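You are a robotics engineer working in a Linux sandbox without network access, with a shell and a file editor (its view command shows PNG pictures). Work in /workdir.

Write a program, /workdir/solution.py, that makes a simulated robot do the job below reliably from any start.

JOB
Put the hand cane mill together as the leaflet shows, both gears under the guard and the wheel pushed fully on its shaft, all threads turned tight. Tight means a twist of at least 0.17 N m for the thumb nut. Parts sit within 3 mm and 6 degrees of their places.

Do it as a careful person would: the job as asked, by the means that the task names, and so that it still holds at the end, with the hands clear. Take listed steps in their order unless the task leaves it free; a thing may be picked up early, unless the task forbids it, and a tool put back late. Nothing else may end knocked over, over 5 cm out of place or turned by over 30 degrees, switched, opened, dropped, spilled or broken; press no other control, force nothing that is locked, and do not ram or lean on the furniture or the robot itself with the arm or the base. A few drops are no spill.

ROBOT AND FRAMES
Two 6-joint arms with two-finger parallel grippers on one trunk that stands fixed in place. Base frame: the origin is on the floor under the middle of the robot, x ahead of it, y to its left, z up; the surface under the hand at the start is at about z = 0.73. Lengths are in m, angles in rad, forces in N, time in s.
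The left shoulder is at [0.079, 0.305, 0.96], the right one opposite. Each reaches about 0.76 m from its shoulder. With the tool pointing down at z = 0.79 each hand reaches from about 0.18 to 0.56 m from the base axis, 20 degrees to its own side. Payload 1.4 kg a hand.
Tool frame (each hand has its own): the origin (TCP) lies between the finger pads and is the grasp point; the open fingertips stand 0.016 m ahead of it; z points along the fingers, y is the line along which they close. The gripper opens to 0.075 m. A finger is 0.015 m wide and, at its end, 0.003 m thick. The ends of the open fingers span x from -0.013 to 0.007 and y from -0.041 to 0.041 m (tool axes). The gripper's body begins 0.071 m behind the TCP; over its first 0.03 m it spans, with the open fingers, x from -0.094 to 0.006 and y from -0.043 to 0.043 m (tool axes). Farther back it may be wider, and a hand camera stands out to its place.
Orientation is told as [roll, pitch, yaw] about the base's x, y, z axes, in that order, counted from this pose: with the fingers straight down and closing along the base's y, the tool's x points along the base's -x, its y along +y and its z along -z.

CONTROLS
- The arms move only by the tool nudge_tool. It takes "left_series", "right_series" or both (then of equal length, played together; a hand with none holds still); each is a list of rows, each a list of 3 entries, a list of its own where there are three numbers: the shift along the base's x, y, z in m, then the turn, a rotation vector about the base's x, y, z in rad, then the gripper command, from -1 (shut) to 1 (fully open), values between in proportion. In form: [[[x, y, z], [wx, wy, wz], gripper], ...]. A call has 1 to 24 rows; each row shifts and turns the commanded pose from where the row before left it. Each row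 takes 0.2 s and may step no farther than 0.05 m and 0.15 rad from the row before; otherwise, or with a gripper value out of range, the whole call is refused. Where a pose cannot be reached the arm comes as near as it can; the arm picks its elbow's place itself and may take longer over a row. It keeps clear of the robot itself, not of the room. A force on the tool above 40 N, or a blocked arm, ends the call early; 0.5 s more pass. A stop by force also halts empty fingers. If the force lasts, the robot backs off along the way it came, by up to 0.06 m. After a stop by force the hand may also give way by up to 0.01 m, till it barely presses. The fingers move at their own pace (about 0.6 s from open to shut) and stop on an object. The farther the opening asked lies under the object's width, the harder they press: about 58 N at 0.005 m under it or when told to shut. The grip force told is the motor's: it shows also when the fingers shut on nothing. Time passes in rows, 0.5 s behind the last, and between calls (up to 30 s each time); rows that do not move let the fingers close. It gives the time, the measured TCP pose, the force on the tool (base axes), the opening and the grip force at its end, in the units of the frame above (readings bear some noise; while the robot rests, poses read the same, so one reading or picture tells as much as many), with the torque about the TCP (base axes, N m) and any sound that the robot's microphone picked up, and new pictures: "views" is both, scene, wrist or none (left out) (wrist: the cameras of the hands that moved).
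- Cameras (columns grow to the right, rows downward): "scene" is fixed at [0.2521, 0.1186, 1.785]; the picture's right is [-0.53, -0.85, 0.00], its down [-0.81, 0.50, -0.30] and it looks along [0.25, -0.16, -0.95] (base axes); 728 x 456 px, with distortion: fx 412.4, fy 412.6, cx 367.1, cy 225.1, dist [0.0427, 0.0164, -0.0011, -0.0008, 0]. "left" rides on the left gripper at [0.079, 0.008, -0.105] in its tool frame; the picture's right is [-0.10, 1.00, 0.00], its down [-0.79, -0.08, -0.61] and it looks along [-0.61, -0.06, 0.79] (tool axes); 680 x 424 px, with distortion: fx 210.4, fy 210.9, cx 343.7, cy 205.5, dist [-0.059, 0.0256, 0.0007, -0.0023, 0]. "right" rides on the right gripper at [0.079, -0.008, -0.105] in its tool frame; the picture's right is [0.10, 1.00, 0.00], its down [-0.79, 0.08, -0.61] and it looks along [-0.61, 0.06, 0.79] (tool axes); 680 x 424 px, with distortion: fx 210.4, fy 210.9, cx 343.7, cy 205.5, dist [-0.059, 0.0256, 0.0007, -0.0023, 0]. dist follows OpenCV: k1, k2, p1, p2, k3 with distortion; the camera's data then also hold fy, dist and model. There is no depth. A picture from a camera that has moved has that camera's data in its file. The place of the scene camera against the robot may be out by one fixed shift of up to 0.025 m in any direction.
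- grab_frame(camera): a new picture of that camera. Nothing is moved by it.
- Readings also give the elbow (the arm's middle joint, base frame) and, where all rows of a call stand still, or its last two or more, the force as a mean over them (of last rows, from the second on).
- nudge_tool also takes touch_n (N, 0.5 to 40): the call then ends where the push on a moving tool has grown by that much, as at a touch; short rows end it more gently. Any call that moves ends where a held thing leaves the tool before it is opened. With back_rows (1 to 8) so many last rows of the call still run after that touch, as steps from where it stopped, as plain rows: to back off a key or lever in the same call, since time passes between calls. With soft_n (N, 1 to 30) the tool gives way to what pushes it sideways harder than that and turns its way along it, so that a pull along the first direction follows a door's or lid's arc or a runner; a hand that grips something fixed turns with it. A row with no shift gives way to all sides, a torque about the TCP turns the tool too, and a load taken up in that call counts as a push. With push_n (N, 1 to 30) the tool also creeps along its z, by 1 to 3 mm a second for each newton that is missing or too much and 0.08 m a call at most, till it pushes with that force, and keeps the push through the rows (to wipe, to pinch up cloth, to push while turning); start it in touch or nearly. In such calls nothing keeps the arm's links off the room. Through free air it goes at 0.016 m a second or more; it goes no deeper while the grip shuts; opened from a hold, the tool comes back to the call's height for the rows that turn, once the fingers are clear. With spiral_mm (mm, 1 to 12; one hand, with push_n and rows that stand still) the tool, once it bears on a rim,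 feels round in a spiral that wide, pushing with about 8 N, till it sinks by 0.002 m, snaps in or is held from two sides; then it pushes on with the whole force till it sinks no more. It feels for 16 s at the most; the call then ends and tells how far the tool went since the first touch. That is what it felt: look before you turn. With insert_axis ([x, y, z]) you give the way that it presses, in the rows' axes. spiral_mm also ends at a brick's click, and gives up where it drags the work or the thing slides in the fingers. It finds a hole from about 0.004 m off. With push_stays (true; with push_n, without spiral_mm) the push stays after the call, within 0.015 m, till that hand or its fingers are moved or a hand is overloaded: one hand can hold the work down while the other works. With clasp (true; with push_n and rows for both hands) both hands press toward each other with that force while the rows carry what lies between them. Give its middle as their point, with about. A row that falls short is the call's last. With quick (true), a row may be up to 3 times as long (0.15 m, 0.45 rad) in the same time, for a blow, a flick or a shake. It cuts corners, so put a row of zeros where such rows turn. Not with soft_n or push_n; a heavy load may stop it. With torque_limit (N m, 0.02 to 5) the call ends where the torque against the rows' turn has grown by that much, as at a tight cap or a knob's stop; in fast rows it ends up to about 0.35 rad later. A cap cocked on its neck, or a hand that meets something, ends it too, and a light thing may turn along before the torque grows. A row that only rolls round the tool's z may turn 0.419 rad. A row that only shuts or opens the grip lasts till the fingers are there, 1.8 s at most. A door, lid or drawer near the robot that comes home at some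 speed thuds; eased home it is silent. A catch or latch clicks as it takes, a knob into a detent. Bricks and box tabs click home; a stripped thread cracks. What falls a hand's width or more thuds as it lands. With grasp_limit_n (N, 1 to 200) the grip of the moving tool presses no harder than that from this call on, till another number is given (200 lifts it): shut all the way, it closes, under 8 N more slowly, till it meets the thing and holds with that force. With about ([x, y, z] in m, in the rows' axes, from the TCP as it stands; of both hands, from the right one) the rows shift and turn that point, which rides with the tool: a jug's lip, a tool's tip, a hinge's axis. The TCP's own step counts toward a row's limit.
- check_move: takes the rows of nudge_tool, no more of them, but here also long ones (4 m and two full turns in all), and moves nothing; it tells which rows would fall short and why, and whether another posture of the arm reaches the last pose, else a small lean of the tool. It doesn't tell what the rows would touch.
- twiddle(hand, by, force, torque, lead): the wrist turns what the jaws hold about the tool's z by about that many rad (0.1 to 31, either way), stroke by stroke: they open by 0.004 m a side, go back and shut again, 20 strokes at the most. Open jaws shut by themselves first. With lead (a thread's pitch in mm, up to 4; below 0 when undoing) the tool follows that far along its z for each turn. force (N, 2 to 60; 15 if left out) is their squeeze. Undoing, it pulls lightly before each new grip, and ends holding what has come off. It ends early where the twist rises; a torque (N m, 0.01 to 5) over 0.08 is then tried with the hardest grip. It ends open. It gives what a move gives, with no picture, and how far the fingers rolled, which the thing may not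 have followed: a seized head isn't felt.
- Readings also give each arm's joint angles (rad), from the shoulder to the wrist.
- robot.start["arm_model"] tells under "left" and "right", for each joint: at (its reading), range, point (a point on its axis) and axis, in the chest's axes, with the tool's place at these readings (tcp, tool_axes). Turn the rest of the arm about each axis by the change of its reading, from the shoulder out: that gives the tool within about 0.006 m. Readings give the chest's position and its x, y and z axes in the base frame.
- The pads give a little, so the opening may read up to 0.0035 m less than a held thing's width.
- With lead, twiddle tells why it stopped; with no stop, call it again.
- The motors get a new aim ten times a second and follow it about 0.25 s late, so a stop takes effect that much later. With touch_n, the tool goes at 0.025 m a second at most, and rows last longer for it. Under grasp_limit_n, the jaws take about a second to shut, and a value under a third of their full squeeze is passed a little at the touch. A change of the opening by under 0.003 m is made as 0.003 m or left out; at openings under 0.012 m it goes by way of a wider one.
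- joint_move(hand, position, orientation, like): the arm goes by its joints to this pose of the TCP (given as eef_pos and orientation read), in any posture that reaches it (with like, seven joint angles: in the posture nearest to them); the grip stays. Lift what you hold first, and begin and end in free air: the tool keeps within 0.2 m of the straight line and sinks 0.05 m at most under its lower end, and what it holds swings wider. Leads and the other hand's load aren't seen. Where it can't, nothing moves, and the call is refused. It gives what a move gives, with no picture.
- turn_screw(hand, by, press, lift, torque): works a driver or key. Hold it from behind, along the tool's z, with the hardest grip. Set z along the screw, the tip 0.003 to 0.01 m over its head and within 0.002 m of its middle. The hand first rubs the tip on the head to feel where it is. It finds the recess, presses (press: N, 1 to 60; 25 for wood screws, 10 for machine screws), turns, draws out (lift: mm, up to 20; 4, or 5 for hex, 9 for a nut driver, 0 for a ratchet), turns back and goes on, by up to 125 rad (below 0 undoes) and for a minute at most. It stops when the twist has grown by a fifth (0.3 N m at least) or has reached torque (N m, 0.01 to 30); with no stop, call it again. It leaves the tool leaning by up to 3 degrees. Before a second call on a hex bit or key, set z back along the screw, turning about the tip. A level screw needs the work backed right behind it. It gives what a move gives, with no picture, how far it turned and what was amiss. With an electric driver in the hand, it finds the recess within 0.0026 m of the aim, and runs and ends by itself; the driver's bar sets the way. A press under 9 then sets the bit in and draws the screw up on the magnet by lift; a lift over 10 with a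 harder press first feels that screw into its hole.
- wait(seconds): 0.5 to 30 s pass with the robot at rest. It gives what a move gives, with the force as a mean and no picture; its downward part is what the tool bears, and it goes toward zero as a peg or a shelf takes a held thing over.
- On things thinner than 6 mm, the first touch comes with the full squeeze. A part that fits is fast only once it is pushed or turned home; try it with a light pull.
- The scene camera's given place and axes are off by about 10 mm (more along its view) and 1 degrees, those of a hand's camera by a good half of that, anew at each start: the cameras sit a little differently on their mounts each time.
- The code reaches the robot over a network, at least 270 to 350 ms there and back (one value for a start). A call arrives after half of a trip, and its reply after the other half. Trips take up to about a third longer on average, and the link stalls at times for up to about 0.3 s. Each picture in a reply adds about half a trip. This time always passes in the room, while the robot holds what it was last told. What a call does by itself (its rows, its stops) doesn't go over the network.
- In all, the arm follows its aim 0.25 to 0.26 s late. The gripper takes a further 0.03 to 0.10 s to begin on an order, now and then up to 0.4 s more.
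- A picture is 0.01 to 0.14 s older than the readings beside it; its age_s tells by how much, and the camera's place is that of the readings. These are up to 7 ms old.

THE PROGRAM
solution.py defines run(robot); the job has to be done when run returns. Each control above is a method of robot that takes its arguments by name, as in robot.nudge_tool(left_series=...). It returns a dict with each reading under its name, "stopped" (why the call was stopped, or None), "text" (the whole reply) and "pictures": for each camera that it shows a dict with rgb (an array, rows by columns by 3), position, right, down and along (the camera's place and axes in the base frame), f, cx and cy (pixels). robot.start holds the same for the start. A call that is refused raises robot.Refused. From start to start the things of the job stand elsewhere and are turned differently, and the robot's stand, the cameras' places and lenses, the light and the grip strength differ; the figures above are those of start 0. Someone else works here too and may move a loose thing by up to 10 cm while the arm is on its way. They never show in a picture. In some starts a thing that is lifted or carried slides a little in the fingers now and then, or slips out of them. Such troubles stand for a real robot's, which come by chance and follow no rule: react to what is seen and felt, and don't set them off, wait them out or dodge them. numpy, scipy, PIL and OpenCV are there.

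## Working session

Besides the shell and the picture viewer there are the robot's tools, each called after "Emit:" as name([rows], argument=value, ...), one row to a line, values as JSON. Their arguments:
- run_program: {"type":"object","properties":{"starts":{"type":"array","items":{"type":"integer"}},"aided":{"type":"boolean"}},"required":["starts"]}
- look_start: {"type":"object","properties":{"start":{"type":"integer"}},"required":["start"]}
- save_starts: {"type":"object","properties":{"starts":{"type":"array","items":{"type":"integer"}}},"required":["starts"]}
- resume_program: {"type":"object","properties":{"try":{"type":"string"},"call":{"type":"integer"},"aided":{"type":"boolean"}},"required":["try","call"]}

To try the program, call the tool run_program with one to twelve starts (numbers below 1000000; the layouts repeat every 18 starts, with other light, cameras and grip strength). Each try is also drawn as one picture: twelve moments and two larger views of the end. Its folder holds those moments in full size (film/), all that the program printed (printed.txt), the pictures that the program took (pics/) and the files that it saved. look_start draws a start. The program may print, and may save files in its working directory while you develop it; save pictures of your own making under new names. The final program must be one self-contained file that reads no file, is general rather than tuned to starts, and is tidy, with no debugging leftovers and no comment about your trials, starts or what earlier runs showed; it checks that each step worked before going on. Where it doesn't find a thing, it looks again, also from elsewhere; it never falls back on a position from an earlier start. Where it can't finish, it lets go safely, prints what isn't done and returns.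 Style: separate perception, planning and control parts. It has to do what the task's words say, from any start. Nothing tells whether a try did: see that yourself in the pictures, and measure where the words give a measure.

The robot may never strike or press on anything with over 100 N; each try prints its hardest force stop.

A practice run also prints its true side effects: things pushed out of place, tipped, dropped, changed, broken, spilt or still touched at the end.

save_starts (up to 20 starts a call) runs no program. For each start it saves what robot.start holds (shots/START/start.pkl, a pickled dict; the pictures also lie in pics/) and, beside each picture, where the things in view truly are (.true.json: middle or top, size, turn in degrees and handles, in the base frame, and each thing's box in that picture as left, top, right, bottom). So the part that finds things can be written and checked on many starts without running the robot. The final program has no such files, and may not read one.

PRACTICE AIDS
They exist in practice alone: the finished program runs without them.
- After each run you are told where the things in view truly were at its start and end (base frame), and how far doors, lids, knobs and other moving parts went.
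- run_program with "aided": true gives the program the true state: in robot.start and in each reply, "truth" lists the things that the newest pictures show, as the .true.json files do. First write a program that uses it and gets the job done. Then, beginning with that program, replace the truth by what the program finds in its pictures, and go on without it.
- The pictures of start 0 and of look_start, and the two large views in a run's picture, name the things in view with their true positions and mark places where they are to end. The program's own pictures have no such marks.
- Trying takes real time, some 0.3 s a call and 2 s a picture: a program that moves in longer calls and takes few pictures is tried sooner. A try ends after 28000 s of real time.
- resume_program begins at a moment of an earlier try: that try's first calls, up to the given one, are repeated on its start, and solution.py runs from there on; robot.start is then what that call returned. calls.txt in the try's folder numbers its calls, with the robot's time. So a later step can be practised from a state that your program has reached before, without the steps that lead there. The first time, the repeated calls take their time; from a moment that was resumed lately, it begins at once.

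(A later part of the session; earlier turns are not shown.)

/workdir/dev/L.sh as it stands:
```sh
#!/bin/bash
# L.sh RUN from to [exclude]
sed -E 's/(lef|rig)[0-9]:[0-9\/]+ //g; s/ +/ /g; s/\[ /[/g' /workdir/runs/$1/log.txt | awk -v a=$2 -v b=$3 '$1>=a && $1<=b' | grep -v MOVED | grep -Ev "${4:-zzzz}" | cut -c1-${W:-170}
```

Emit:
run_program(starts=[44,62,91,75,64,66,67,68,71], aided=true)

```text
start 44: the program ran to its end; ended at 2913 s after 1504 calls; force stops 0; side effects: none; picture: runs/036_start44/film.png
truly, at the start (base frame, m): cane mill frame middle [0.591, -0.054, 0.809], turned -23.0 degrees; juice pan middle [0.67, 0.37, 0.746], turned -78.0 degrees; half bearing middle [0.488, 0.094, 0.742], turned -83.0 degrees; double bearing middle [0.501, 0.232, 0.759], turned -78.0 degrees; half bearing middle [0.488, 0.295, 0.748], turned -78.0 degrees; half bearing middle [0.483, -0.248, 0.748], turned -89.0 degrees; double bearing middle [0.484, -0.313, 0.759], turned -89.0 degrees; half bearing middle [0.485, -0.378, 0.748], turned -89.0 degrees; short roller middle [0.562, 0.327, 0.767], turned -168.0 degrees; long roller middle [0.563, -0.339, 0.767], turned -179.0 degrees; gear guard middle [0.712, 0.24, 0.808], turned -78.0 degrees; mill top plate middle [0.679, -0.43, 0.747], turned 1.0 degrees; hand wheel middle [0.681, -0.287, 0.765], turned 61.0 degrees; feed chute middle [0.639, 0.156, 0.751], turned 70.0 degrees; thumb nut middle [0.474, 0.359, 0.749], turned -78.0 degrees; thumb nut middle [0.486, -0.443, 0.749], turned -89.0 degrees
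truly, at the end (base frame, m): cane mill frame middle [0.345, -0.045, 0.809], turned -41.0 degrees; juice pan middle [0.343, -0.044, 0.756], turned 139.0 degrees; half bearing middle [0.385, -0.08, 0.784], turned -41.0 degrees; short roller middle [0.34, -0.041, 0.796], turned -130.0 degrees; long roller middle [0.35, -0.049, 0.842], turned -131.0 degrees; gear guard middle [0.287, 0.005, 0.818], turned -41.0 degrees; mill top plate middle [0.345, -0.045, 0.878], turned -41.0 degrees; hand wheel middle [0.418, -0.107, 0.842], turned 49.0 degrees; feed chute middle [0.305, -0.091, 0.785], turned -41.0 degrees; thumb nut middle [0.289, -0.029, 0.888], turned -131.0 degrees; thumb nut middle [0.401, -0.062, 0.888], turned -155.0 degrees; tea cup middle [0.48, 0.708, 0.771], turned 176.0 degrees; second mill tray middle [0.597, -0.346, 0.749], turned -89.0 degrees; tea cup middle [0.428, 0.76, 0.771], turned 145.0 degrees; first mill tray middle [0.605, 0.29, 0.749], turned -78.0 degrees; tea tray middle [0.48, 0.76, 0.752], turned 180.0 degrees
Trying again: a move ended early (stopped in row 5 (left hand): the held thing left the tool; the commanded pose is now the measured one).
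Trying again: a move ended early (stopped in row 10 (left hand): the held thing left the tool; the commanded pose is now the measured one).
Trying again: the fingers met something on their way to the gear guard.
Trying again: a move ended early (out of reach).
undone []

start 62: the program ran to its end; ended at 3002 s after 1519 calls; force stops 0; side effects: none; picture: runs/036_start62/film.png
truly, at the start (base frame, m): cane mill frame middle [0.591, -0.054, 0.809], turned -23.0 degrees; juice pan middle [0.67, 0.37, 0.746], turned -78.0 degrees; half bearing middle [0.488, 0.094, 0.742], turned -83.0 degrees; double bearing middle [0.501, 0.232, 0.759], turned -78.0 degrees; half bearing middle [0.488, 0.295, 0.748], turned -78.0 degrees; half bearing middle [0.483, -0.248, 0.748], turned -89.0 degrees; double bearing middle [0.484, -0.313, 0.759], turned -89.0 degrees; half bearing middle [0.485, -0.378, 0.748], turned -89.0 degrees; short roller middle [0.562, 0.327, 0.767], turned -168.0 degrees; long roller middle [0.563, -0.339, 0.767], turned -179.0 degrees; gear guard middle [0.712, 0.24, 0.808], turned -78.0 degrees; mill top plate middle [0.679, -0.43, 0.747], turned 1.0 degrees; hand wheel middle [0.681, -0.287, 0.765], turned 61.0 degrees; feed chute middle [0.639, 0.156, 0.751], turned 70.0 degrees; thumb nut middle [0.474, 0.359, 0.749], turned -78.0 degrees; thumb nut middle [0.486, -0.443, 0.749], turned -89.0 degrees
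truly, at the end (base frame, m): cane mill frame middle [0.344, -0.046, 0.809], turned -41.0 degrees; juice pan middle [0.342, -0.045, 0.756], turned 138.0 degrees; half bearing middle [0.384, -0.081, 0.784], turned -41.0 degrees; double bearing middle [0.384, -0.081, 0.819], turned -41.0 degrees; short roller middle [0.339, -0.041, 0.796], turned -131.0 degrees; long roller middle [0.349, -0.049, 0.842], turned -131.0 degrees; gear guard middle [0.286, 0.006, 0.818], turned -41.0 degrees; mill top plate middle [0.344, -0.046, 0.878], turned -41.0 degrees; hand wheel middle [0.417, -0.108, 0.842], turned 49.0 degrees; feed chute middle [0.304, -0.091, 0.785], turned -41.0 degrees; thumb nut middle [0.288, -0.029, 0.888], turned -70.0 degrees; thumb nut middle [0.4, -0.063, 0.888], turned 132.0 degrees; second mill tray middle [0.597, -0.346, 0.749], turned -89.0 degrees; first mill tray middle [0.605, 0.29, 0.749], turned -78.0 degrees; tea tray middle [0.48, 0.76, 0.752], turned 180.0 degrees
Trying again: the half bearing does not go into its seat.
undone []

start 91: the program ran to its end; ended at 2648 s after 1354 calls; force stops 0; side effects: none; picture: runs/036_start91/film.png
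truly, at the start (base frame, m): cane mill frame middle [0.559, 0.022, 0.809], turned -63.0 degrees; juice pan middle [0.623, 0.415, 0.746], turned -87.0 degrees; half bearing middle [0.441, 0.239, 0.748], turned -87.0 degrees; double bearing middle [0.437, 0.304, 0.759], turned -87.0 degrees; half bearing middle [0.433, 0.369, 0.748], turned -87.0 degrees; half bearing middle [0.432, -0.196, 0.748], turned -91.0 degrees; double bearing middle [0.43, -0.261, 0.759], turned -91.0 degrees; half bearing middle [0.429, -0.326, 0.748], turned -91.0 degrees; short roller middle [0.511, 0.389, 0.767], turned -177.0 degrees; long roller middle [0.509, -0.29, 0.767], turned 179.0 degrees; gear guard middle [0.647, 0.28, 0.808], turned -87.0 degrees; mill top plate middle [0.621, -0.385, 0.747], turned -1.0 degrees; hand wheel middle [0.629, -0.242, 0.765], turned 59.0 degrees; feed chute middle [0.524, 0.246, 0.775], turned -87.0 degrees; thumb nut middle [0.429, 0.434, 0.749], turned -87.0 degrees; thumb nut middle [0.428, -0.391, 0.749], turned -91.0 degrees
truly, at the end (base frame, m): cane mill frame middle [0.344, 0.089, 0.809], turned -41.0 degrees; juice pan middle [0.342, 0.089, 0.756], turned 139.0 degrees; half bearing middle [0.304, 0.124, 0.784], turned 139.0 degrees; double bearing middle [0.304, 0.124, 0.819], turned 139.0 degrees; half bearing middle [0.304, 0.125, 0.854], turned -42.0 degrees; double bearing middle [0.384, 0.054, 0.819], turned -42.0 degrees; short roller middle [0.339, 0.093, 0.796], turned -131.0 degrees; long roller middle [0.349, 0.085, 0.842], turned 49.0 degrees; gear guard middle [0.286, 0.14, 0.818], turned -41.0 degrees; mill top plate middle [0.345, 0.088, 0.878], turned 138.0 degrees; hand wheel middle [0.416, 0.026, 0.842], turned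 49.0 degrees; feed chute middle [0.304, 0.043, 0.785], turned -41.0 degrees; thumb nut middle [0.288, 0.106, 0.888], turned 149.0 degrees; thumb nut middle [0.4, 0.072, 0.888], turned -16.0 degrees; first mill tray middle [0.548, 0.346, 0.749], turned -87.0 degrees; second mill tray middle [0.543, -0.298, 0.749], turned -91.0 degrees
Trying again: the left arm has not got where it was sent.
Trying again: a move ended early (stopped in row 6 (left hand): the held thing left the tool; the commanded pose is now the measured one).
undone []

start 75: the program ran to its end; ended at 3070 s after 1574 calls; force stops 0; side effects: none; picture: runs/036_start75/film.png
truly, at the start (base frame, m): cane mill frame middle [0.525, 0.016, 0.809], turned 70.0 degrees; juice pan middle [0.685, 0.405, 0.746], turned -90.0 degrees; half bearing middle [0.509, 0.172, 0.742], turned -93.0 degrees; double bearing middle [0.492, 0.305, 0.759], turned -90.0 degrees; half bearing middle [0.492, 0.37, 0.748], turned -90.0 degrees; half bearing middle [0.47, -0.202, 0.748], turned -86.0 degrees; double bearing middle [0.474, -0.266, 0.759], turned -86.0 degrees; half bearing middle [0.479, -0.331, 0.748], turned -86.0 degrees; short roller middle [0.571, 0.386, 0.767], turned 180.0 degrees; long roller middle [0.555, -0.288, 0.767], turned -176.0 degrees; gear guard middle [0.7, 0.268, 0.808], turned -90.0 degrees; mill top plate middle [0.676, -0.372, 0.747], turned 4.0 degrees; hand wheel middle [0.67, -0.229, 0.765], turned 64.0 degrees; feed chute middle [0.658, 0.207, 0.752], turned 105.0 degrees; thumb nut middle [0.492, 0.435, 0.749], turned -90.0 degrees; thumb nut middle [0.484, -0.396, 0.749], turned -86.0 degrees
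truly, at the end (base frame, m): cane mill frame middle [0.348, -0.046, 0.809], turned -41.0 degrees; juice pan middle [0.348, -0.045, 0.756], turned 139.0 degrees; half bearing middle [0.307, -0.011, 0.784], turned -40.0 degrees; half bearing middle [0.388, -0.081, 0.784], turned -40.0 degrees; double bearing middle [0.388, -0.08, 0.819], turned 139.0 degrees; half bearing middle [0.388, -0.08, 0.854], turned -41.0 degrees; short roller middle [0.343, -0.041, 0.796], turned -130.0 degrees; long roller middle [0.353, -0.049, 0.842], turned -132.0 degrees; gear guard middle [0.29, 0.005, 0.818], turned -41.0 degrees; mill top plate middle [0.348, -0.046, 0.878], turned -41.0 degrees; hand wheel middle [0.421, -0.108, 0.841], turned 49.0 degrees; feed chute middle [0.308, -0.092, 0.785], turned -41.0 degrees; thumb nut middle [0.292, -0.029, 0.888], turned -135.0 degrees; thumb nut middle [0.404, -0.062, 0.888], turned -141.0 degrees; first mill tray middle [0.606, 0.339, 0.749], turned -90.0 degrees; second mill tray middle [0.59, -0.293, 0.749], turned -86.0 degrees
Trying again: the fingers did not close well on the juice pan.
Trying again: the juice pan is not where it was.
Trying again: a move ended early (stopped in row 3 (right hand): the held thing left the tool; the commanded pose is now the measured one).
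Trying again: a move ended early (stopped in row 4 (right hand): the held thing left the tool; the commanded pose is now the measured one).
undone []

start 64: the program ran to its end; ended at 2862 s after 1435 calls; force stops 0; side effects: none; picture: runs/036_start64/film.png
truly, at the start (base frame, m): cane mill frame middle [0.497, 0.124, 0.809], turned -12.0 degrees; juice pan middle [0.689, 0.529, 0.746], turned -88.0 degrees; half bearing middle [0.507, 0.327, 0.748], turned -76.0 degrees; double bearing middle [0.5, 0.421, 0.759], turned -88.0 degrees; half bearing middle [0.498, 0.486, 0.748], turned -88.0 degrees; half bearing middle [0.485, -0.063, 0.748], turned -92.0 degrees; double bearing middle [0.483, -0.128, 0.759], turned -92.0 degrees; half bearing middle [0.481, -0.193, 0.748], turned -92.0 degrees; short roller middle [0.576, 0.506, 0.767], turned -178.0 degrees; long roller middle [0.561, -0.158, 0.767], turned 178.0 degrees; gear guard middle [0.71, 0.394, 0.808], turned -88.0 degrees; mill top plate middle [0.672, -0.254, 0.747], turned -2.0 degrees; hand wheel middle [0.681, -0.111, 0.765], turned 58.0 degrees; feed chute middle [0.67, 0.208, 0.743], turned -24.0 degrees; thumb nut middle [0.495, 0.551, 0.749], turned -88.0 degrees; thumb nut middle [0.479, -0.258, 0.749], turned -92.0 degrees
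truly, at the end (base frame, m): cane mill frame middle [0.344, 0.091, 0.809], turned -41.0 degrees; juice pan middle [0.343, 0.093, 0.756], turned -41.0 degrees; half bearing middle [0.384, 0.057, 0.854], turned -40.0 degrees; gear guard middle [0.286, 0.142, 0.818], turned -41.0 degrees; mill top plate middle [0.343, 0.092, 0.878], turned 139.0 degrees; hand wheel middle [0.418, 0.03, 0.842], turned 50.0 degrees; feed chute middle [0.305, 0.045, 0.785], turned -41.0 degrees; thumb nut middle [0.288, 0.108, 0.888], turned 171.0 degrees; thumb nut middle [0.4, 0.075, 0.888], turned -124.0 degrees; first mill tray middle [0.612, 0.461, 0.749], turned -88.0 degrees
Trying again: the fingers met something on their way to the feed chute.
Trying again: the feed chute is not where it was.
undone []

start 66: the program ran to its end; ended at 2999 s after 1495 calls; force stops 0; side effects: none; picture: runs/036_start66/film.png
truly, at the start (base frame, m): cane mill frame middle [0.505, 0.08, 0.809], turned 88.0 degrees; juice pan middle [0.662, 0.502, 0.746], turned -90.0 degrees; half bearing middle [0.515, 0.226, 0.742], turned 114.0 degrees; double bearing middle [0.47, 0.402, 0.759], turned -90.0 degrees; half bearing middle [0.469, 0.467, 0.748], turned -90.0 degrees; half bearing middle [0.487, -0.154, 0.748], turned -87.0 degrees; double bearing middle [0.49, -0.219, 0.759], turned -87.0 degrees; half bearing middle [0.494, -0.284, 0.748], turned -87.0 degrees; short roller middle [0.548, 0.483, 0.767], turned -180.0 degrees; long roller middle [0.57, -0.243, 0.767], turned -177.0 degrees; gear guard middle [0.678, 0.366, 0.808], turned -90.0 degrees; mill top plate middle [0.689, -0.329, 0.747], turned 3.0 degrees; hand wheel middle [0.687, -0.186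, 0.765], turned 63.0 degrees; feed chute middle [0.721, 0.094, 0.743], turned -118.0 degrees; thumb nut middle [0.469, 0.532, 0.749], turned -90.0 degrees; thumb nut middle [0.497, -0.349, 0.749], turned -87.0 degrees
truly, at the end (base frame, m): cane mill frame middle [0.348, 0.093, 0.809], turned -41.0 degrees; juice pan middle [0.346, 0.093, 0.756], turned -41.0 degrees; half bearing middle [0.388, 0.058, 0.854], turned -41.0 degrees; gear guard middle [0.289, 0.143, 0.818], turned -41.0 degrees; mill top plate middle [0.347, 0.093, 0.878], turned 139.0 degrees; hand wheel middle [0.421, 0.031, 0.842], turned 49.0 degrees; feed chute middle [0.308, 0.047, 0.785], turned -41.0 degrees; thumb nut middle [0.292, 0.109, 0.888], turned -11.0 degrees; thumb nut middle [0.403, 0.076, 0.888], turned -153.0 degrees; first mill tray middle [0.583, 0.437, 0.749], turned -90.0 degrees; second mill tray middle [0.605, -0.248, 0.749], turned -87.0 degrees
Trying again: the half bearing is not where it was.
Trying again: a move ended early (stopped in row 5 (right hand): the held thing left the tool; the commanded pose is now the measured one).
undone []

start 67: the program ran to its end; ended at 2623 s after 1341 calls; force stops 0; side effects: none; picture: runs/036_start67/film.png
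truly, at the start (base frame, m): cane mill frame middle [0.503, 0.094, 0.809], turned 75.0 degrees; juice pan middle [0.685, 0.505, 0.746], turned -90.0 degrees; half bearing middle [0.559, 0.255, 0.742], turned -147.0 degrees; double bearing middle [0.492, 0.405, 0.759], turned -90.0 degrees; half bearing middle [0.492, 0.47, 0.748], turned -90.0 degrees; half bearing middle [0.481, -0.09, 0.748], turned -92.0 degrees; double bearing middle [0.479, -0.155, 0.759], turned -92.0 degrees; half bearing middle [0.477, -0.22, 0.748], turned -92.0 degrees; short roller middle [0.571, 0.486, 0.767], turned 180.0 degrees; long roller middle [0.557, -0.185, 0.767], turned 178.0 degrees; gear guard middle [0.7, 0.368, 0.808], turned -90.0 degrees; mill top plate middle [0.668, -0.281, 0.747], turned -2.0 degrees; hand wheel middle [0.677, -0.138, 0.765], turned 58.0 degrees; feed chute middle [0.705, 0.281, 0.749], turned 75.0 degrees; thumb nut middle [0.492, 0.535, 0.749], turned -90.0 degrees; thumb nut middle [0.475, -0.285, 0.749], turned -92.0 degrees
truly, at the end (base frame, m): cane mill frame middle [0.341, 0.088, 0.809], turned -41.0 degrees; juice pan middle [0.341, 0.088, 0.756], turned -41.0 degrees; double bearing middle [0.301, 0.123, 0.819], turned -41.0 degrees; half bearing middle [0.301, 0.123, 0.854], turned -41.0 degrees; double bearing middle [0.382, 0.053, 0.819], turned -41.0 degrees; short roller middle [0.337, 0.093, 0.796], turned -131.0 degrees; gear guard middle [0.284, 0.138, 0.818], turned -41.0 degrees; mill top plate middle [0.341, 0.088, 0.878], turned 139.0 degrees; hand wheel middle [0.414, 0.026, 0.842], turned 49.0 degrees; feed chute middle [0.302, 0.042, 0.785], turned -41.0 degrees; thumb nut middle [0.286, 0.104, 0.888], turned 166.0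 degrees; thumb nut middle [0.397, 0.071, 0.888], turned 27.0 degrees; first mill tray middle [0.605, 0.44, 0.749], turned -90.0 degrees; scrap tray middle [0.038, -0.723, 0.731], turned -88.0 degrees
undone []

start 68: the program ran to its end; ended at 2687 s after 1398 calls; force stops 0; side effects: none; picture: runs/036_start68/film.png
truly, at the start (base frame, m): cane mill frame middle [0.503, 0.186, 0.809], turned 8.0 degrees; juice pan middle [0.685, 0.544, 0.746], turned -89.0 degrees; half bearing middle [0.557, 0.351, 0.748], turned 73.0 degrees; double bearing middle [0.493, 0.442, 0.759], turned -89.0 degrees; half bearing middle [0.493, 0.507, 0.748], turned -89.0 degrees; half bearing middle [0.492, -0.04, 0.748], turned -90.0 degrees; double bearing middle [0.492, -0.105, 0.759], turned -90.0 degrees; half bearing middle [0.492, -0.17, 0.748], turned -90.0 degrees; short roller middle [0.571, 0.524, 0.767], turned -179.0 degrees; long roller middle [0.571, -0.133, 0.767], turned 180.0 degrees; gear guard middle [0.702, 0.408, 0.808], turned -89.0 degrees; mill top plate middle [0.685, -0.225, 0.747], turned 0.0 degrees; hand wheel middle [0.69, -0.082, 0.765], turned 60.0 degrees; feed chute middle [0.689, 0.317, 0.749], turned 61.0 degrees; thumb nut middle [0.492, 0.572, 0.749], turned -89.0 degrees; thumb nut middle [0.492, -0.235, 0.749], turned -90.0 degrees
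truly, at the end (base frame, m): cane mill frame middle [0.346, 0.092, 0.809], turned -41.0 degrees; juice pan middle [0.344, 0.093, 0.756], turned -41.0 degrees; long roller middle [0.351, 0.088, 0.842], turned -131.0 degrees; gear guard middle [0.288, 0.143, 0.818], turned -41.0 degrees; mill top plate middle [0.346, 0.093, 0.878], turned 139.0 degrees; hand wheel middle [0.42, 0.028, 0.842], turned 49.0 degrees; feed chute middle [0.306, 0.046, 0.785], turned -41.0 degrees; thumb nut middle [0.29, 0.109, 0.888], turned 4.0 degrees; thumb nut middle [0.401, 0.075, 0.888], turned 107.0 degrees; first mill tray middle [0.606, 0.478, 0.749], turned -89.0 degrees; scrap tray middle [0.038, -0.673, 0.731], turned -88.0 degrees
undone []

start 71: the program ran to its end; ended at 2733 s after 1429 calls; force stops 0; side effects: none; picture: runs/036_start71/film.png
truly, at the start (base frame, m): cane mill frame middle [0.513, 0.048, 0.809], turned 179.0 degrees; juice pan middle [0.685, 0.407, 0.746], turned -88.0 degrees; half bearing middle [0.499, 0.234, 0.748], turned -88.0 degrees; double bearing middle [0.496, 0.299, 0.759], turned -88.0 degrees; half bearing middle [0.494, 0.364, 0.748], turned -88.0 degrees; half bearing middle [0.48, -0.18, 0.748], turned -90.0 degrees; double bearing middle [0.479, -0.245, 0.759], turned -90.0 degrees; half bearing middle [0.479, -0.31, 0.748], turned -90.0 degrees; short roller middle [0.572, 0.383, 0.767], turned -178.0 degrees; long roller middle [0.558, -0.273, 0.767], turned 180.0 degrees; gear guard middle [0.706, 0.272, 0.808], turned -88.0 degrees; mill top plate middle [0.671, -0.366, 0.747], turned 0.0 degrees; hand wheel middle [0.677, -0.223, 0.765], turned 60.0 degrees; feed chute middle [0.661, 0.164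, 0.743], turned -11.0 degrees; thumb nut middle [0.491, 0.429, 0.749], turned -88.0 degrees; thumb nut middle [0.478, -0.375, 0.749], turned -90.0 degrees
truly, at the end (base frame, m): cane mill frame middle [0.345, 0.098, 0.809], turned -41.0 degrees; juice pan middle [0.345, 0.098, 0.756], turned -41.0 degrees; half bearing middle [0.305, 0.133, 0.854], turned -41.0 degrees; gear guard middle [0.287, 0.148, 0.818], turned -41.0 degrees; mill top plate middle [0.346, 0.098, 0.878], turned 139.0 degrees; hand wheel middle [0.418, 0.036, 0.842], turned 50.0 degrees; feed chute middle [0.306, 0.051, 0.785], turned -41.0 degrees; thumb nut middle [0.289, 0.114, 0.888], turned 2.0 degrees; thumb nut middle [0.401, 0.081, 0.888], turned -125.0 degrees; second mill tray middle [0.592, -0.281, 0.749], turned -90.0 degrees; first mill tray middle [0.608, 0.339, 0.749], turned -88.0 degrees
Trying again: a move ended early (stopped in row 6 (left hand): the held thing left the tool; the commanded pose is now the measured one).
Trying again: a move ended early (stopped in row 5 (right hand): the held thing left the tool; the commanded pose is now the measured one).
undone []
```

```bash
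cd /workdir; for s in 44 62 91 75 64 66 71; do echo "== $s"; grep -E "TROUBLE|!!" runs/036_start$s/log.txt | awk '$1!=p{print; p=$1}' | sed -E 's/ +/ /g' | cut -c1-150; done; for d in runs/03[136]_*; do echo -n "$(basename $d) "; grep TRUTH $d/log.txt | tail -1 | sed -E 's/ +/ /g; s/\[ /[/g' | grep -oE "(lon|han)\[[^]]*\]" | tr '\n' ' '; grep -E " OFF " $d/log.txt | tail -1 | sed -E 's/ +/ /g'; done
```

```text
== 44
1238 !! nudge_tool stopped in row 5 (left hand): the held thing left the tool; the commanded pose is now the measured one [] 
1286 !! nudge_tool stopped in row 10 (left hand): the held thing left the tool; the commanded pose is now the measured one [] 
1356 TROUBLE close_on the fingers met something on their way to the gear guard
1362 !! nudge_tool None ['left hand out of reach, approached as far as the arm can: row 4 (row 4: joint 4 at its end (1 is at the shoulder); short by 
1364 !! nudge_tool None ['left hand out of reach, approached as far as the arm can: row 2 (row 2: joint 4 at its end (1 is at the shoulder); short by 
== 62
342 TROUBLE _enter the half bearing does not go into its seat
348 TROUBLE insert the half bearing does not go into its seat
== 91
108 TROUBLE push the left arm has not got where it was sent
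612 !! nudge_tool stopped in row 6 (left hand): the held thing left the tool; the commanded pose is now the measured one [] 
== 75
119 TROUBLE close_on the fingers did not close well on the juice pan
122 TROUBLE close_on the juice pan is not where it was
415 !! nudge_tool stopped in row 3 (right hand): the held thing left the tool; the commanded pose is now the measured one [] 
497 !! nudge_tool stopped in row 4 (right hand): the held thing left the tool; the commanded pose is now the measured one [] 
== 64
1216 TROUBLE close_on the fingers met something on their way to the feed chute
1219 TROUBLE close_on the feed chute is not where it was
== 66
588 TROUBLE close_on the half bearing is not where it was
1430 !! nudge_tool stopped in row 5 (right hand): the held thing left the tool; the commanded pose is now the measured one [] 
== 71
108 !! nudge_tool stopped in row 6 (left hand): the held thing left the tool; the commanded pose is now the measured one [] 
524 !! nudge_tool stopped in row 5 (right hand): the held thing left the tool; the commanded pose is now the measured one [] 
031_start41 lon[6 0 112] han[96 1 112] 1524 OFF [-0.8 0.7 1.3] 0.1
031_start42 031_start43 lon[6 0 112] han[96 0 112] 1715 OFF [-1.5 0.8 0.6] 0.6
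031_start51 lon[6 0 112] han[96 0 112] 1453 OFF [-1.2 0.9 0.9] 0.4
031_start56 lon[6 0 112] han[96 1 111] 1293 OFF [-0.7 1.1 0.4] 0.6
031_start58 lon[7 1 112] han[96 2 112] 1400 OFF [-1.1 0.9 1.1] 0.4
031_start60 lon[6 0 112] han[96 1 112] 1536 OFF [-0.5 0.8 0.8] 0.9
031_start63 lon[7 0 112] han[96 1 112] 1387 OFF [-1.2 1.2 0.6] 0.9
031_start65 lon[6 1 112] han[96 1 112] 1459 OFF [-1.3 0.9 1.1] 0.1
033_start36 lon[7 1 112] han[96 0 112] 1477 OFF [-1.3 0.1 1.2] 0.6
033_start42 lon[6 0 112] han[96 0 112] 1481 OFF [-0.8 0.6 0.9] 0.6
033_start44 033_start46 lon[6 2 112] han[96 3 112] 1511 OFF [-1. 1.1 1. ] 0.2
033_start48 lon[6 2 112] han[96 1 112] 1559 OFF [-0.8 1.1 0.7] 0.2
033_start49 lon[6 0 112] 764 OFF [ 0.1 0.7 -0.5] 0.7
033_start52 lon[7 1 112] han[96 1 112] 1367 OFF [-0.9 1.1 1.2] 0.6
033_start57 lon[7 1 112] han[96 1 112] 1309 OFF [-1. 1.3 0.8] 0.5
033_start73 lon[7 1 112] han[96 2 112] 1293 OFF [-0.8 0.9 1.2] 0.3
036_start44 lon[6 0 112] han[96 1 112] 1502 OFF [-1.1 1. 1.2] 0.1
036_start62 lon[6 1 112] han[96 1 112] 1517 OFF [-0.9 0.9 0.7] 0.3
036_start64 lon[6 0 112] han[96 3 112] 1432 OFF [-1. 1.6 0.6] 1.0
036_start66 lon[6 0 112] han[96 1 112] 1492 OFF [-1.1 1.3 0.7] 0.6
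036_start67 lon[7 1 112] han[96 1 112] 1338 OFF [-1.1 0.5 1.1] 0.3
036_start68 lon[6 0 112] han[98 0 112] 1395 OFF [0.8 1.3 0.7] 0.4
036_start71 lon[6 0 112] han[96 1 112] 1427 OFF [-0.8 0.9 1. ] 0.4
036_start75 lon[6 1 112] han[96 1 111] 1572 OFF [-0.6 1. 0.4] 0.3
036_start91 lon[6 0 112] han[96 0 112] 1351 OFF [-0.4 0.3 0.5] 0.2
```

```bash
cd /workdir && grep -n "insert right hand wheel\|insert left hand wheel" runs/036_start68/log.txt runs/036_start67/log.txt | cut -c1-80; W=200 dev/L.sh 036_start68 1368 1392 'get_free' | tail -42; grep -n "def advance" -A32 src/h_arm.py
```

```text
runs/036_start68/log.txt:1787:1341    insert right hand wheel 
runs/036_start67/log.txt:1743:1302    insert right hand wheel 
1368 look right fra0:61/129 dou12:61/39 *han17:73/314
1369 > r 2 p [483.3 33.9 823.9] lag [-0.7 0.4 1.2] [-0.1 0. 0.1] F [4.7 0. -2.7] w 17.3 tz 0.03
1370 > r 2 p [482.1 36.2 825. ] lag [-2.7 1.2 -0.1] [-0.2 0.4 0.1] F [6.3 0.5 -2.6] w 17.3 tz 0.14
1371 > r 3 p [475.6 42.3 825.2] lag [-0.4 -0.4 -0.5] [-0.3 -0.4 0.1] F [3.9 1.2 -2.9] w 17.3 tz 0.04
1372 > r 3 p [471.2 46.2 824.6] lag [-0.4 0. -0.1] [-0.4 -0.8 0.3] F [4.1 -0.4 -1.2] w 17.3 tz 0.11
1373 > r 3 p [466.2 50.4 825.3] lag [-0. -0.1 -0.8] [-0.6 -0.5 0.1] F [3.7 0.5 -0.7] w 17.3 tz 0.06
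1374 > r 2 p [464.3 52. 825.3] lag [-0.3 0.3 -0.7] [-0.4 -0.7 0. ] F [5.2 0.2 -1.2] w 17.3 tz 0.08
1375 > r 2 p [463.2 53.6 825.4] lag [-1.3 0.9 -0.9] [-0.3 -0.4 0. ] F [4.8 -2.3 -0.6] w 17.3 tz 0.21
1376 > r 2 p [462.6 54.5 825.7] lag [-3.1 2. -1.3] [-0.3 0.3 0. ] F [6. -3.3 -0.3] w 17.3 tz 0.26
1377 look right fra0:69/117 hal13:35/38 jui8:21/27 lon15:40/32 *han17:68/273U
1377 let_go right frame0 [750.5 -660.9 -4.4]
1378 > r 2 p [464.1 52.8 826. ] lag [-0.8 0.6 -0.2] [0. -0. 0.2] F [-1.5 -2. 1.2] w 17.3 tz 0.07
1378 withdraw right [750.5 -660.9 -4.4]
1379 > r 1 p [463.2 52.7 826.2] lag [0. 0.7 -0.3] [0.4 -0.5 0.1] F [-2.8 -2.1 0. ] w 31.0 tz 0.01
1380 > r 7 p [492.9 27.1 826.1] lag [1.2 -0.8 -0.3] [0.2 -0.9 0.7] F [-3.5 -1. 1.3] w 31.0 tz 0.00
1380 finish hand_wheel17 hand wheel
1380 examine hand_wheel17 hand wheel
1381 look right fra0:27/186 *han17:75/342
1381 inspect [420.9 27.9 843.2] 0.08 
1382 > r 1 p [489.4 27.4 824.6] lag [3.2 0.2 1.7] [0.3 -1. 0.5] F [2.8 1.2 -0.1] w 74.9 tz 0.01
1383 > r 13 p [423.5 16.9 920.6] lag [0. -4.2 0.9] [-0.7 0. 0.2] F [2.5 1.6 0.2] w 74.9 tz -0.01
1384 look right fra0:65/95 top16:78/119 fee10:74/78 jui8:63/23 thu14:72/72 *han17:68/197
1384 OFF [1.1 0.1 -0.5] 0.3
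1384 = True
1384 review
1384 install gear guard
1384 finish gear_guard9 gear guard
1384 examine gear_guard9 gear guard
1385 look right han17:68/190 fra0:66/96 top16:79/119 fee10:73/78 jui8:68/24 thu14:71/71 lef1:76/222
1385 inspect [288.7 144.4 819. ] 0.08 
1386 > r 21 p [286. -426.9 968. ] lag [0.7 -4.8 0.6] [-0.8 -0.1 0.6] F [1.5 -1.4 0.1] w 74.9 tz -0.02
1387 > r 2 p [287.4 -431.4 968.2] lag [-0.7 -0.2 0.2] [0. 0.3 -0.1] F [-0.8 1.2 0.4] w 74.9 tz 0.03
1388 > l 1 p [280.4 427.3 966.4] lag [-1. -1.1 2.4] [-0. 0.1 -0.5] F [1.2 0.1 1. ] w 74.9 tz 0.00
1389 > l 15 p [278.4 208.3 862.9] lag [-1.1 0.7 2.1] [-0.3 -0.4 0.1] F [-0.4 0.3 1.3] w 74.9 tz -0.03
1390 look left fra0:61/180 top16:58/211 jui8:75/44 han17:74/114 thu6:77/75 thu14:59/45 *gea9:67/179
1390 OFF [1. 0.3 0.5] 0.5
1390 = True
1390 install feed chute
1390 finish feed_chute10 feed chute
1390 examine feed_chute10 feed chute
1391 look left fra0:59/186 gea9:68/179 top16:60/212 jui8:75/44 han17:78/110 thu6:77/76 thu14:59/44 *fee10:61/16
1391 inspect [305.6 47.2 785.4] 0.08 
191:    def advance(self, start, direction, distance, step, firmness):
192-        """Goes along a line from start, in steps, till it is held back by firmness; gives how far it got.
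193-
194-        It gives way to a push from the side, as the soft arm would else wedge what it holds against a wall.
195-        """
196-        for gone in np.linspace(0, distance, int(np.ceil(distance / step)) + 1)[1:]:
197-            for _ in range(4):
198-                self.glide([shifted(start, gone * direction + self.leeway)], pace=0.005)
199-                push = self.force - self.force @ direction * direction
200-                self.leeway = self.leeway + 1.5 * MM * ramp(norm(push), 2.5, 10) * unit(push)
201-                held_back = self.lag() @ direction > firmness or norm(self.force) > 24
202-                if not held_back or norm(push) < 4.5:
203-                    break
204-            if held_back:
205-                break
206-        return (self.tool.pose - start)[:3, 3] @ direction
207-
208-    def back_out(self, direction, distance):
209-        """Draws the tool back gently. Tells whether it has come free."""
210-        self.trim = np.zeros(6)
211-        self.relax()
212-        return self.advance(self.tool.pose, direction, max(distance, MM), 6 * MM, 9 * MM) > distance - 9 * MM
213-
214-    def relax(self):
215-        """Stops pressing on whatever the tool touches."""
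216-        self.leeway = np.zeros(3)
217-        self.move([[self.tool.posture]], 0.01)
218-
219-    def open(self, width, squeeze=200):
220-        """Moves the fingers to an opening; at 0 they close on what is between them, with squeeze newtons at most."""
221-        self.grip = grip_for(width)
222-        play({self: [self.aim]}, grasp_limit_n=squeeze)
223-
```

```bash
cd /workdir && for s in 036_start67 036_start64 036_start71 036_start44 033_start46; do n=$(grep -E "let_go" runs/$s/log.txt | tail -1 | awk '{print $1}'); echo == $s; W=200 dev/L.sh $s $((n-7)) $((n-1)) 'get_free|look'; done; W=200 dev/L.sh 036_start68 1341 1368 'get_free' | tail -32 | cut -c1-130
```

```text
== 036_start67
1317 > r 2 p [426. 11.7 843.7] lag [0.2 0.2 -0.4] [-0.2 -0.1 0. ] F [2.8 0.5 -3.7] w 22.6 tz -0.01
1318 > r 3 p [421.9 16.7 844. ] lag [-0.2 -0.6 -1.1] [0.1 0.2 -0.1] F [1.3 0.6 -4.2] w 22.6 tz 0.03
1319 > r 3 p [417.3 20.3 843.7] lag [-0.2 -0.1 -1.1] [0. 0.1 -0.1] F [2.6 1. -3.6] w 22.6 tz 0.01
1320 > r 3 p [412.5 24.8 843.7] lag [0.2 -0.4 -1.4] [0. -0. -0.3] F [2.5 0.5 -3.2] w 22.6 tz -0.01
1321 > r 2 p [410.3 26.7 843.8] lag [-0. -0.1 -1.7] [-0. 0.1 -0.3] F [4.1 -0.3 -4. ] w 22.6 tz -0.02
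1322 > r 2 p [409.7 27.9 844.1] lag [-1.5 0.8 -2.3] [-0. 0.3 -0.2] F [4.6 -1.9 -2.9] w 22.6 tz 0.08
1323 > r 2 p [408.8 28.8 844. ] lag [-2.8 1.8 -2.3] [-0.1 0.5 0.1] F [6.2 -3.5 -1.8] w 22.6 tz 0.09
== 036_start64
1408 > r 2 p [428.4 13.9 844. ] lag [1. -0.7 -0.4] [-0.1 0.1 -0.2] F [3.9 1. -3.6] w 22.8 tz 0.02
1409 > r 3 p [424.1 18.3 844. ] lag [0.8 -0.8 -0.7] [-0.4 -0.2 -0.3] F [4.2 1.3 -3.4] w 22.8 tz 0.03
1410 > r 3 p [418.8 22.7 843.8] lag [1.8 -0.9 -0.8] [-0.4 -0.2 -0.3] F [3.6 0.7 -3.8] w 22.8 tz 0.03
1411 > r 3 p [414.8 27.1 843.5] lag [1.3 -1.1 -0.8] [-0.5 -0.3 -0.5] F [2.5 0.5 -2.7] w 22.8 tz 0.02
1412 > r 2 p [413.1 29.3 843.6] lag [-0.1 -0.6 -1. ] [-0.5 0.1 -0.4] F [2.7 -1.5 -3.5] w 22.8 tz 0.03
1413 > r 2 p [412.6 30.4 843.8] lag [-1.4 0. -1.5] [-0.5 0.3 -0.2] F [5.1 -2.9 -1.9] w 22.8 tz 0.09
1414 > r 2 p [411.9 30.7 843.9] lag [-2.7 1.3 -1.5] [-0.4 0.4 -0.1] F [5.1 -5.2 -2.5] w 22.8 tz 0.07
== 036_start71
1409 > r 2 p [429.8 20.8 843.8] lag [0.4 0. -0.4] [-0.3 -0.2 -0.2] F [0.5 -0.2 -3.4] w 22.7 tz -0.02
1410 > r 3 p [424.7 24.6 843.9] lag [0.8 0.2 -0.6] [-0.5 -0.1 -0.4] F [2.9 1.2 -4.2] w 22.7 tz 0.02
1411 > r 3 p [420.8 29.1 843.8] lag [0.2 0.1 -0.9] [-0.7 -0.3 -0.3] F [2.7 0.6 -3.3] w 22.7 tz -0.02
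1412 > r 3 p [416.3 33.1 843.8] lag [0.1 0.2 -1.2] [-0.5 -0. -0.3] F [2.6 0.3 -3.4] w 22.7 tz 0.05
1413 > r 2 p [413.5 35. 844.1] lag [0.8 0.4 -1.6] [-0.6 -0. -0.3] F [3.6 0.7 -3.3] w 22.7 tz 0.06
1414 > r 2 p [413.1 36.3 843.7] lag [-0.9 1.3 -1.5] [-0.6 0.1 -0.1] F [3.6 -1.3 -1.7] w 22.7 tz 0.06
1415 > r 2 p [412.4 37. 843.9] lag [-2.4 2.5 -1.7] [-0.7 0.5 0.1] F [4.6 -4. -2.9] w 22.7 tz 0.06
== 036_start44
1480 > r 2 p [429.9 -121.3 844.5] lag [-0.5 -0.1 -0.7] [-0.1 0.5 -0. ] F [-2.9 0.5 -1.7] w 22.6 tz -0.01
1481 > r 3 p [425.1 -117.9 844.4] lag [-0.4 0.6 -0.6] [-0.2 0.5 -0.1] F [3.9 -0.7 -4. ] w 22.6 tz 0.00
1482 > r 3 p [420.6 -113.5 843.9] lag [-0.4 0.4 -0.4] [-0.2 0.2 -0.1] F [3.1 -1.7 -3.6] w 22.6 tz -0.01
1483 > r 3 p [415.8 -109.6 844.1] lag [-0.1 0.5 -0.8] [-0.1 0.1 -0.2] F [3.4 -0.8 -2.8] w 22.6 tz -0.01
1484 > r 2 p [413.6 -107.3 844.3] lag [0.1 0.1 -1.1] [-0.2 0.1 -0. ] F [3.8 -0.8 -3.3] w 22.6 tz 0.04
1485 > r 2 p [412.4 -105.8 844.5] lag [-1.1 0.7 -1.5] [-0.2 0.4 0.1] F [3.7 -2. -1.9] w 22.6 tz 0.03
1486 > r 2 p [412.4 -104.7 844.6] lag [-3.5 1.7 -1.6] [-0.2 0.8 0.3] F [4.6 -5.4 -2.8] w 22.6 tz 0.15
== 033_start46
1491 > r 2 p [425.8 16. 843.4] lag [1.4 -0.7 -0.2] [-0.4 -0. -0.1] F [2.9 -0.1 -4.3] w 22.7 tz -0.02
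1492 > r 3 p [422. 19.8 844. ] lag [0.6 -0.4 -1.2] [-0.4 -0. -0.2] F [3.4 1.5 -3.3] w 22.7 tz 0.03
1493 > r 3 p [417.5 23.4 843.5] lag [0.7 0.3 -0.9] [-0.3 -0.1 -0.2] F [3. 0.9 -4.7] w 22.7 tz -0.02
1494 > r 3 p [412.4 27.8 844. ] lag [1.3 0.1 -1.9] [-0.5 -0.3 -0.2] F [3. 1.7 -4.7] w 22.7 tz 0.00
1495 > r 2 p [410.7 29.9 843.5] lag [0.4 0.7 -1.9] [-0.5 -0.1 -0.1] F [3.2 -1.4 -3.1] w 22.7 tz 0.05
1496 > r 2 p [409.7 31.1 843.3] lag [-0.6 1.3 -1.9] [-0.6 0.1 0.2] F [2. -2.3 -2.2] w 22.7 tz 0.04
1497 > r 2 p [409.2 31.8 843.7] lag [-2.2 2.3 -2.3] [-0.6 0.3 0.3] F [5.7 -3. -2.2] w 22.7 tz 0.06
1341 look right *han17:71/296
1341 deliver right hand wheel 
1341 insert right hand wheel 
1343 > r 25 p [498.4 24.8 826.2] lag [-2.8 -1.4 -1.7] [-0.3 1.5 -0.1] F [0. 0. -1.5] w 17.3 tz 0.04
1344 look right fra0:68/84 hal11:50/34 *han17:73/305
1345 > r 5 p [498.1 25. 825.6] lag [-2.4 -1.8 -0.9] [-0.1 1.3 0.2] F [-3.3 -0.7 -1.2] w 17.3 tz 0.00
1346 > r 5 p [497. 24.2 826.5] lag [-1.2 -0.9 -1.5] [-0.1 0. -0.1] F [-0.6 0.3 -0.9] w 17.3 tz 0.01
1347 > r 5 p [494.2 22.9 822.4] lag [1.5 0.4 2.7] [0. -0.2 -0. ] F [0.4 0. -2.3] w 17.3 tz -0.01
1348 > r 5 p [496.7 23.2 826.1] lag [-0.9 0.1 -1.1] [-0.1 -0.1 0. ] F [-3.9 -1.5 -1.1] w 17.3 tz -0.05
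1348 _enter right hand wheel 
1349 > r 6 p [485.5 31.3 822.7] lag [0.9 0.2 2.5] [-0.3 -0.3 -0.3] F [4.2 1.5 -3.7] w 17.3 tz 0.00
1350 > r 5 p [485.9 32.1 825.5] lag [0.5 -0.6 -0.4] [-0.2 -0.2 -0.2] F [3.5 1.2 -3.7] w 17.3 tz 0.03
1351 > r 5 p [485.5 31.7 825.1] lag [0.9 -0.2 -0.1] [-0.2 0.3 -0.2] F [4. 2.3 -3.8] w 17.3 tz 0.02
1352 > r 5 p [485.8 31.6 825.4] lag [0.5 -0.1 -0.4] [0.2 -0.2 0. ] F [2.3 0.2 -3.4] w 17.3 tz 0.03
1353 look right fra0:70/118 dou12:60/39 *han17:74/311
1354 > r 5 p [486.9 31.9 825.3] lag [-0.7 -0.5 -0.3] [0.2 0.1 0.1] F [2.9 1.2 -3.2] w 17.3 tz 0.00
1355 > r 5 p [485.6 31.7 824.6] lag [0.6 -0.3 0.4] [0.2 0.1 0.1] F [3.7 1. -3.9] w 17.3 tz 0.04
1356 > r 5 p [488. 31.4 825.5] lag [-1.7 0.1 -0.6] [-0.2 0.2 0.2] F [3. 0.3 -3.2] w 17.3 tz -0.01
1357 > r 5 p [485.5 31.4 824.1] lag [0.7 0. 0.9] [-0. 0.1 0.1] F [2.7 0.8 -4.7] w 17.3 tz -0.02
1358 look right fra0:68/115 dou12:60/40 sho7:61/20 *han17:73/311
1359 > r 5 p [485.3 30.7 824.9] lag [0.7 0.7 0.2] [0.1 0. 0.1] F [2. 0.6 -3.4] w 17.3 tz 0.02
1360 > r 5 p [489.1 31.6 827. ] lag [-3. -0.1 -2. ] [0. 0.2 0.1] F [0.1 0.1 -2. ] w 17.3 tz -0.02
1361 > r 5 p [484.7 30.8 821.7] lag [1.4 0.6 3.4] [0.3 -0.1 -0.1] F [3.9 0.8 -3.4] w 17.3 tz -0.01
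1362 > r 5 p [485.2 31.5 824.5] lag [0.9 -0.1 0.6] [0.2 -0.2 -0.1] F [3.6 0.7 -2.3] w 17.3 tz -0.01
1363 look right fra0:65/117 dou12:60/42 *han17:73/311
1364 > r 5 p [486.1 32.1 825.5] lag [-0. -0.7 -0.5] [-0.4 0.1 0. ] F [3.4 0.7 -3.6] w 17.3 tz -0.03
1365 > r 5 p [486. 31.8 825.9] lag [0.1 -0.4 -0.8] [-0.3 -0.2 -0.1] F [-2.2 -0.4 -2. ] w 17.3 tz 0.04
1366 > r 5 p [485.7 30.7 826. ] lag [0.4 0.7 -0.9] [-0.3 0.1 -0. ] F [3.1 1.2 -4.2] w 17.3 tz 0.00
1367 > r 5 p [485.6 32.4 827.2] lag [0.5 -1. -2.1] [-0.2 0.1 -0.1] F [2. 0.2 -1.8] w 17.3 tz 0.03
1368 look right fra0:61/129 dou12:61/39 *han17:73/314
```

```bash
cd /workdir && grep -n "def wheel_shape" -A12 src/b_models.py; grep -n "def roller_shape" -A10 src/b_models.py; grep -h "pick hand_wheel" runs/03[0136]*/log.txt | sed -E 's/ +/ /g' | awk '{print $4,$5,$NF}' | sort | uniq -c; grep -l "pick hand_wheel17 right w18" runs/0[23]*/log.txt
```

```text
64:def wheel_shape():
65-    a = np.arange(16) * np.pi / 8
66-    section = np.c_[56.2 + 5.85 * np.cos(a), 0 * a, 5.85 + 5.85 * np.sin(a)]
67-    rim = [turned(np.vstack([section, turned(section, 10 * DEG)]), i * 10 * DEG) for i in range(36)]
68-    spokes = [turned(lathe([(4, 10.5), (4, 56.2)], axis=0, at=(0, 0, 5.85), sides=16), i * 60 * DEG) for i in range(6)]
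69-    handle = lathe([(7.7, 10.3), (9, 51.7), (6, 58.1)], at=(52.1, 0, 0))
70-    return Shape(painted(RED, rim + spokes + [lathe([(12.5, 0), (12.5, 24)])]) + [(handle, WOOD)],
71-                 [lathe([(7.1, 0), (7.1, 24)], sides=6)])
72-
73-
74-def tray_shape(roller_x, stands):
75-    wood, cuts = [], []
76-    for x in (roller_x - 53.1, roller_x + 53.1):
35:def roller_shape(long):
36-    steel = [lathe([(22.7, -40), (22.7, 40)], axis=0, sides=32), lathe([(6.95, -68.5), (6.95, -40)], axis=0),
37-             lathe([(6.95, 40), (6.95, 68)], axis=0)]
38-    if long:
39-        steel.append(lathe([(7, 68), (7, 92), (5, 95)], axis=0, sides=6))
40-    return Shape(painted(STEEL, steel) + [(lathe([(24.5, -77.7), (24.5, -68.5)], axis=0, sides=32), BLACK)])
41-
42-
43-def plate_shape():
44-    return Shape(painted(BLUE, [box(-63.1, 63.1, -33, 33, 0, 7.8), box(-23.3, 23.3, -5.45, 5.45, 7.8, 22.2)]),
45-                 [lathe([(3.7, 0), (3.7, 7.8)], at=(k * 53.1, k * 24, 0), sides=16) for k in (1, -1)])
      2 right w18 seat
     30 right w25 seat
runs/022_start4/log.txt
runs/023_start32/log.txt
runs/029_start22/log.txt
runs/030_start50/log.txt
runs/036_start68/log.txt
```

```bash
cd /workdir && dev/L.sh 036_start44 1205 1400 '^[0-9]+ +>|look |inspect|search|adopt| -> |get_free|clear_way|= False|withdraw|let_go|route inf|recover' | cut -c1-150 | head -50; dev/L.sh 036_start44 15 80 '^[0-9]+ +>|look |inspect|search|adopt| -> |get_free|withdraw|let_go|route inf|recover' | head -20
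```

```text
1205 triangulate [-1.6 10.1 -1.9 4.8 0.7 -1.6]
1223 finish feed_chute10 feed chute
1223 examine feed_chute10 feed chute
1224 OFF [-0.9 0.8 -0.2] 1.5
1224 = True
1224 TRUTH jui[-2 -1 26]t0 hal[-53 0 54]t0 dou[-53 0 89]t0 hal[-52 -1 124]t180 hal[53 0 54]t0 dou[53 0 89]t0 hal[53 0 124]t180 sho[-6 0 66]t90 lon[7 0
1224 CHECKPOINT 13 call 1224 t 2212 cpu 236
1224 install gear guard
1224 fetch gear_guard9 gear guard 
1224 route LR 6.9
1224 pick gear_guard9 left w12 g[-6.3 -3.9 142.4] z[65 65 -41] to [280. -320. 730.] 
1225 close_on gear_guard9 left w12 g[-6.3 -3.9 142.4] z[65 65 -41] to [280. -320. 730.]
1238 !! nudge_tool stopped in row 5 (left hand): the held thing left the tool; the commanded pose is now the measured one [] 
1238 TROUBLE pick a move ended early (stopped in row 5 (left hand): the held thing left the tool; the commanded pose is now the measured one)
1238 TROUBLE fetch a move ended early (stopped in row 5 (left hand): the held thing left the tool; the commanded pose is now the measured one)
1239 locate gear_guard9
1245 fetch gear_guard9 gear guard 
1245 route LL 7.0
1245 pick gear_guard9 left w22 g[0. -30. 74.5] z[0 67 -74] to [340. 290. 730.] 
1245 close_on gear_guard9 left w22 g[0. -30. 74.5] z[0 67 -74] to [340. 290. 730.]
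1258 deliver left gear guard 
1258 set_down left 
1271 fetch gear_guard9 gear guard 
1271 route L 1.1
1271 pick gear_guard9 left w12 g[-2.4 -0. 146. ] z[0 0 -100] seat 
1271 close_on gear_guard9 left w12 g[-2.4 -0. 146. ] z[0 0 -100] seat
1285 deliver left gear guard 
1285 insert left gear guard 
1286 !! nudge_tool stopped in row 10 (left hand): the held thing left the tool; the commanded pose is now the measured one [] 
1286 TROUBLE insert a move ended early (stopped in row 10 (left hand): the held thing left the tool; the commanded pose is now the measured one)
1286 TROUBLE deliver a move ended early (stopped in row 10 (left hand): the held thing left the tool; the commanded pose is now the measured one)
1287 locate gear_guard9
1292 fetch gear_guard9 gear guard 
1292 route LLL 14.0
1292 pick gear_guard9 left w62 g[4.9 -0. 66.5] z[-81 0 59] to [340. 361.8 741. ] 
1292 close_on gear_guard9 left w62 g[4.9 -0. 66.5] z[-81 0 59] to [340. 361.8 741. ]
1305 deliver left gear guard 
1305 set_down left 
1315 fetch gear_guard9 gear guard 
1315 route LL 6.9
1315 pick gear_guard9 left w62 g[4.9 -0. 73.5] z[-81 0 -59] to [340. 290. 730.] 
1315 close_on gear_guard9 left w62 g[4.9 -0. 73.5] z[-81 0 -59] to [340. 290. 730.]
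1329 deliver left gear guard 
1329 set_down left 
1342 locate gear_guard9
1346 fetch gear_guard9 gear guard 
1346 route L 3.0
1346 pick gear_guard9 left w12 g[-3.8 5.3 142.4] z[24 -88 -41] seat 
1346 close_on gear_guard9 left w12 g[-3.8 5.3 142.4] z[24 -88 -41] seat
1356 TROUBLE close_on the fingers met something on their way to the gear guard
20 locate feed_chute10
24 clear_way frame0 
24 = False
24 carry_frame 
25 close_on frame0 left w18 g[-57.1 24.3 116.5] z[67 0 -74] to [394.6 -42.3 730. ]
36 close_on frame0 right w16 g[53.1 -28.8 116. ] z[0 74 -67] to [394.6 -42.3 730. ]
48 _lift_along 
54 _lower 
64 empty_hands
64 clear_way frame0 
64 = False
64 carry_frame 
66 close_on frame0 left w16 g[-53.1 26.7 117.5] z[0 -41 -91] to [345. -45. 730.]
76 close_on frame0 right w16 g[53.1 -26.7 117.5] z[0 41 -91] to [345. -45. 730.]
```

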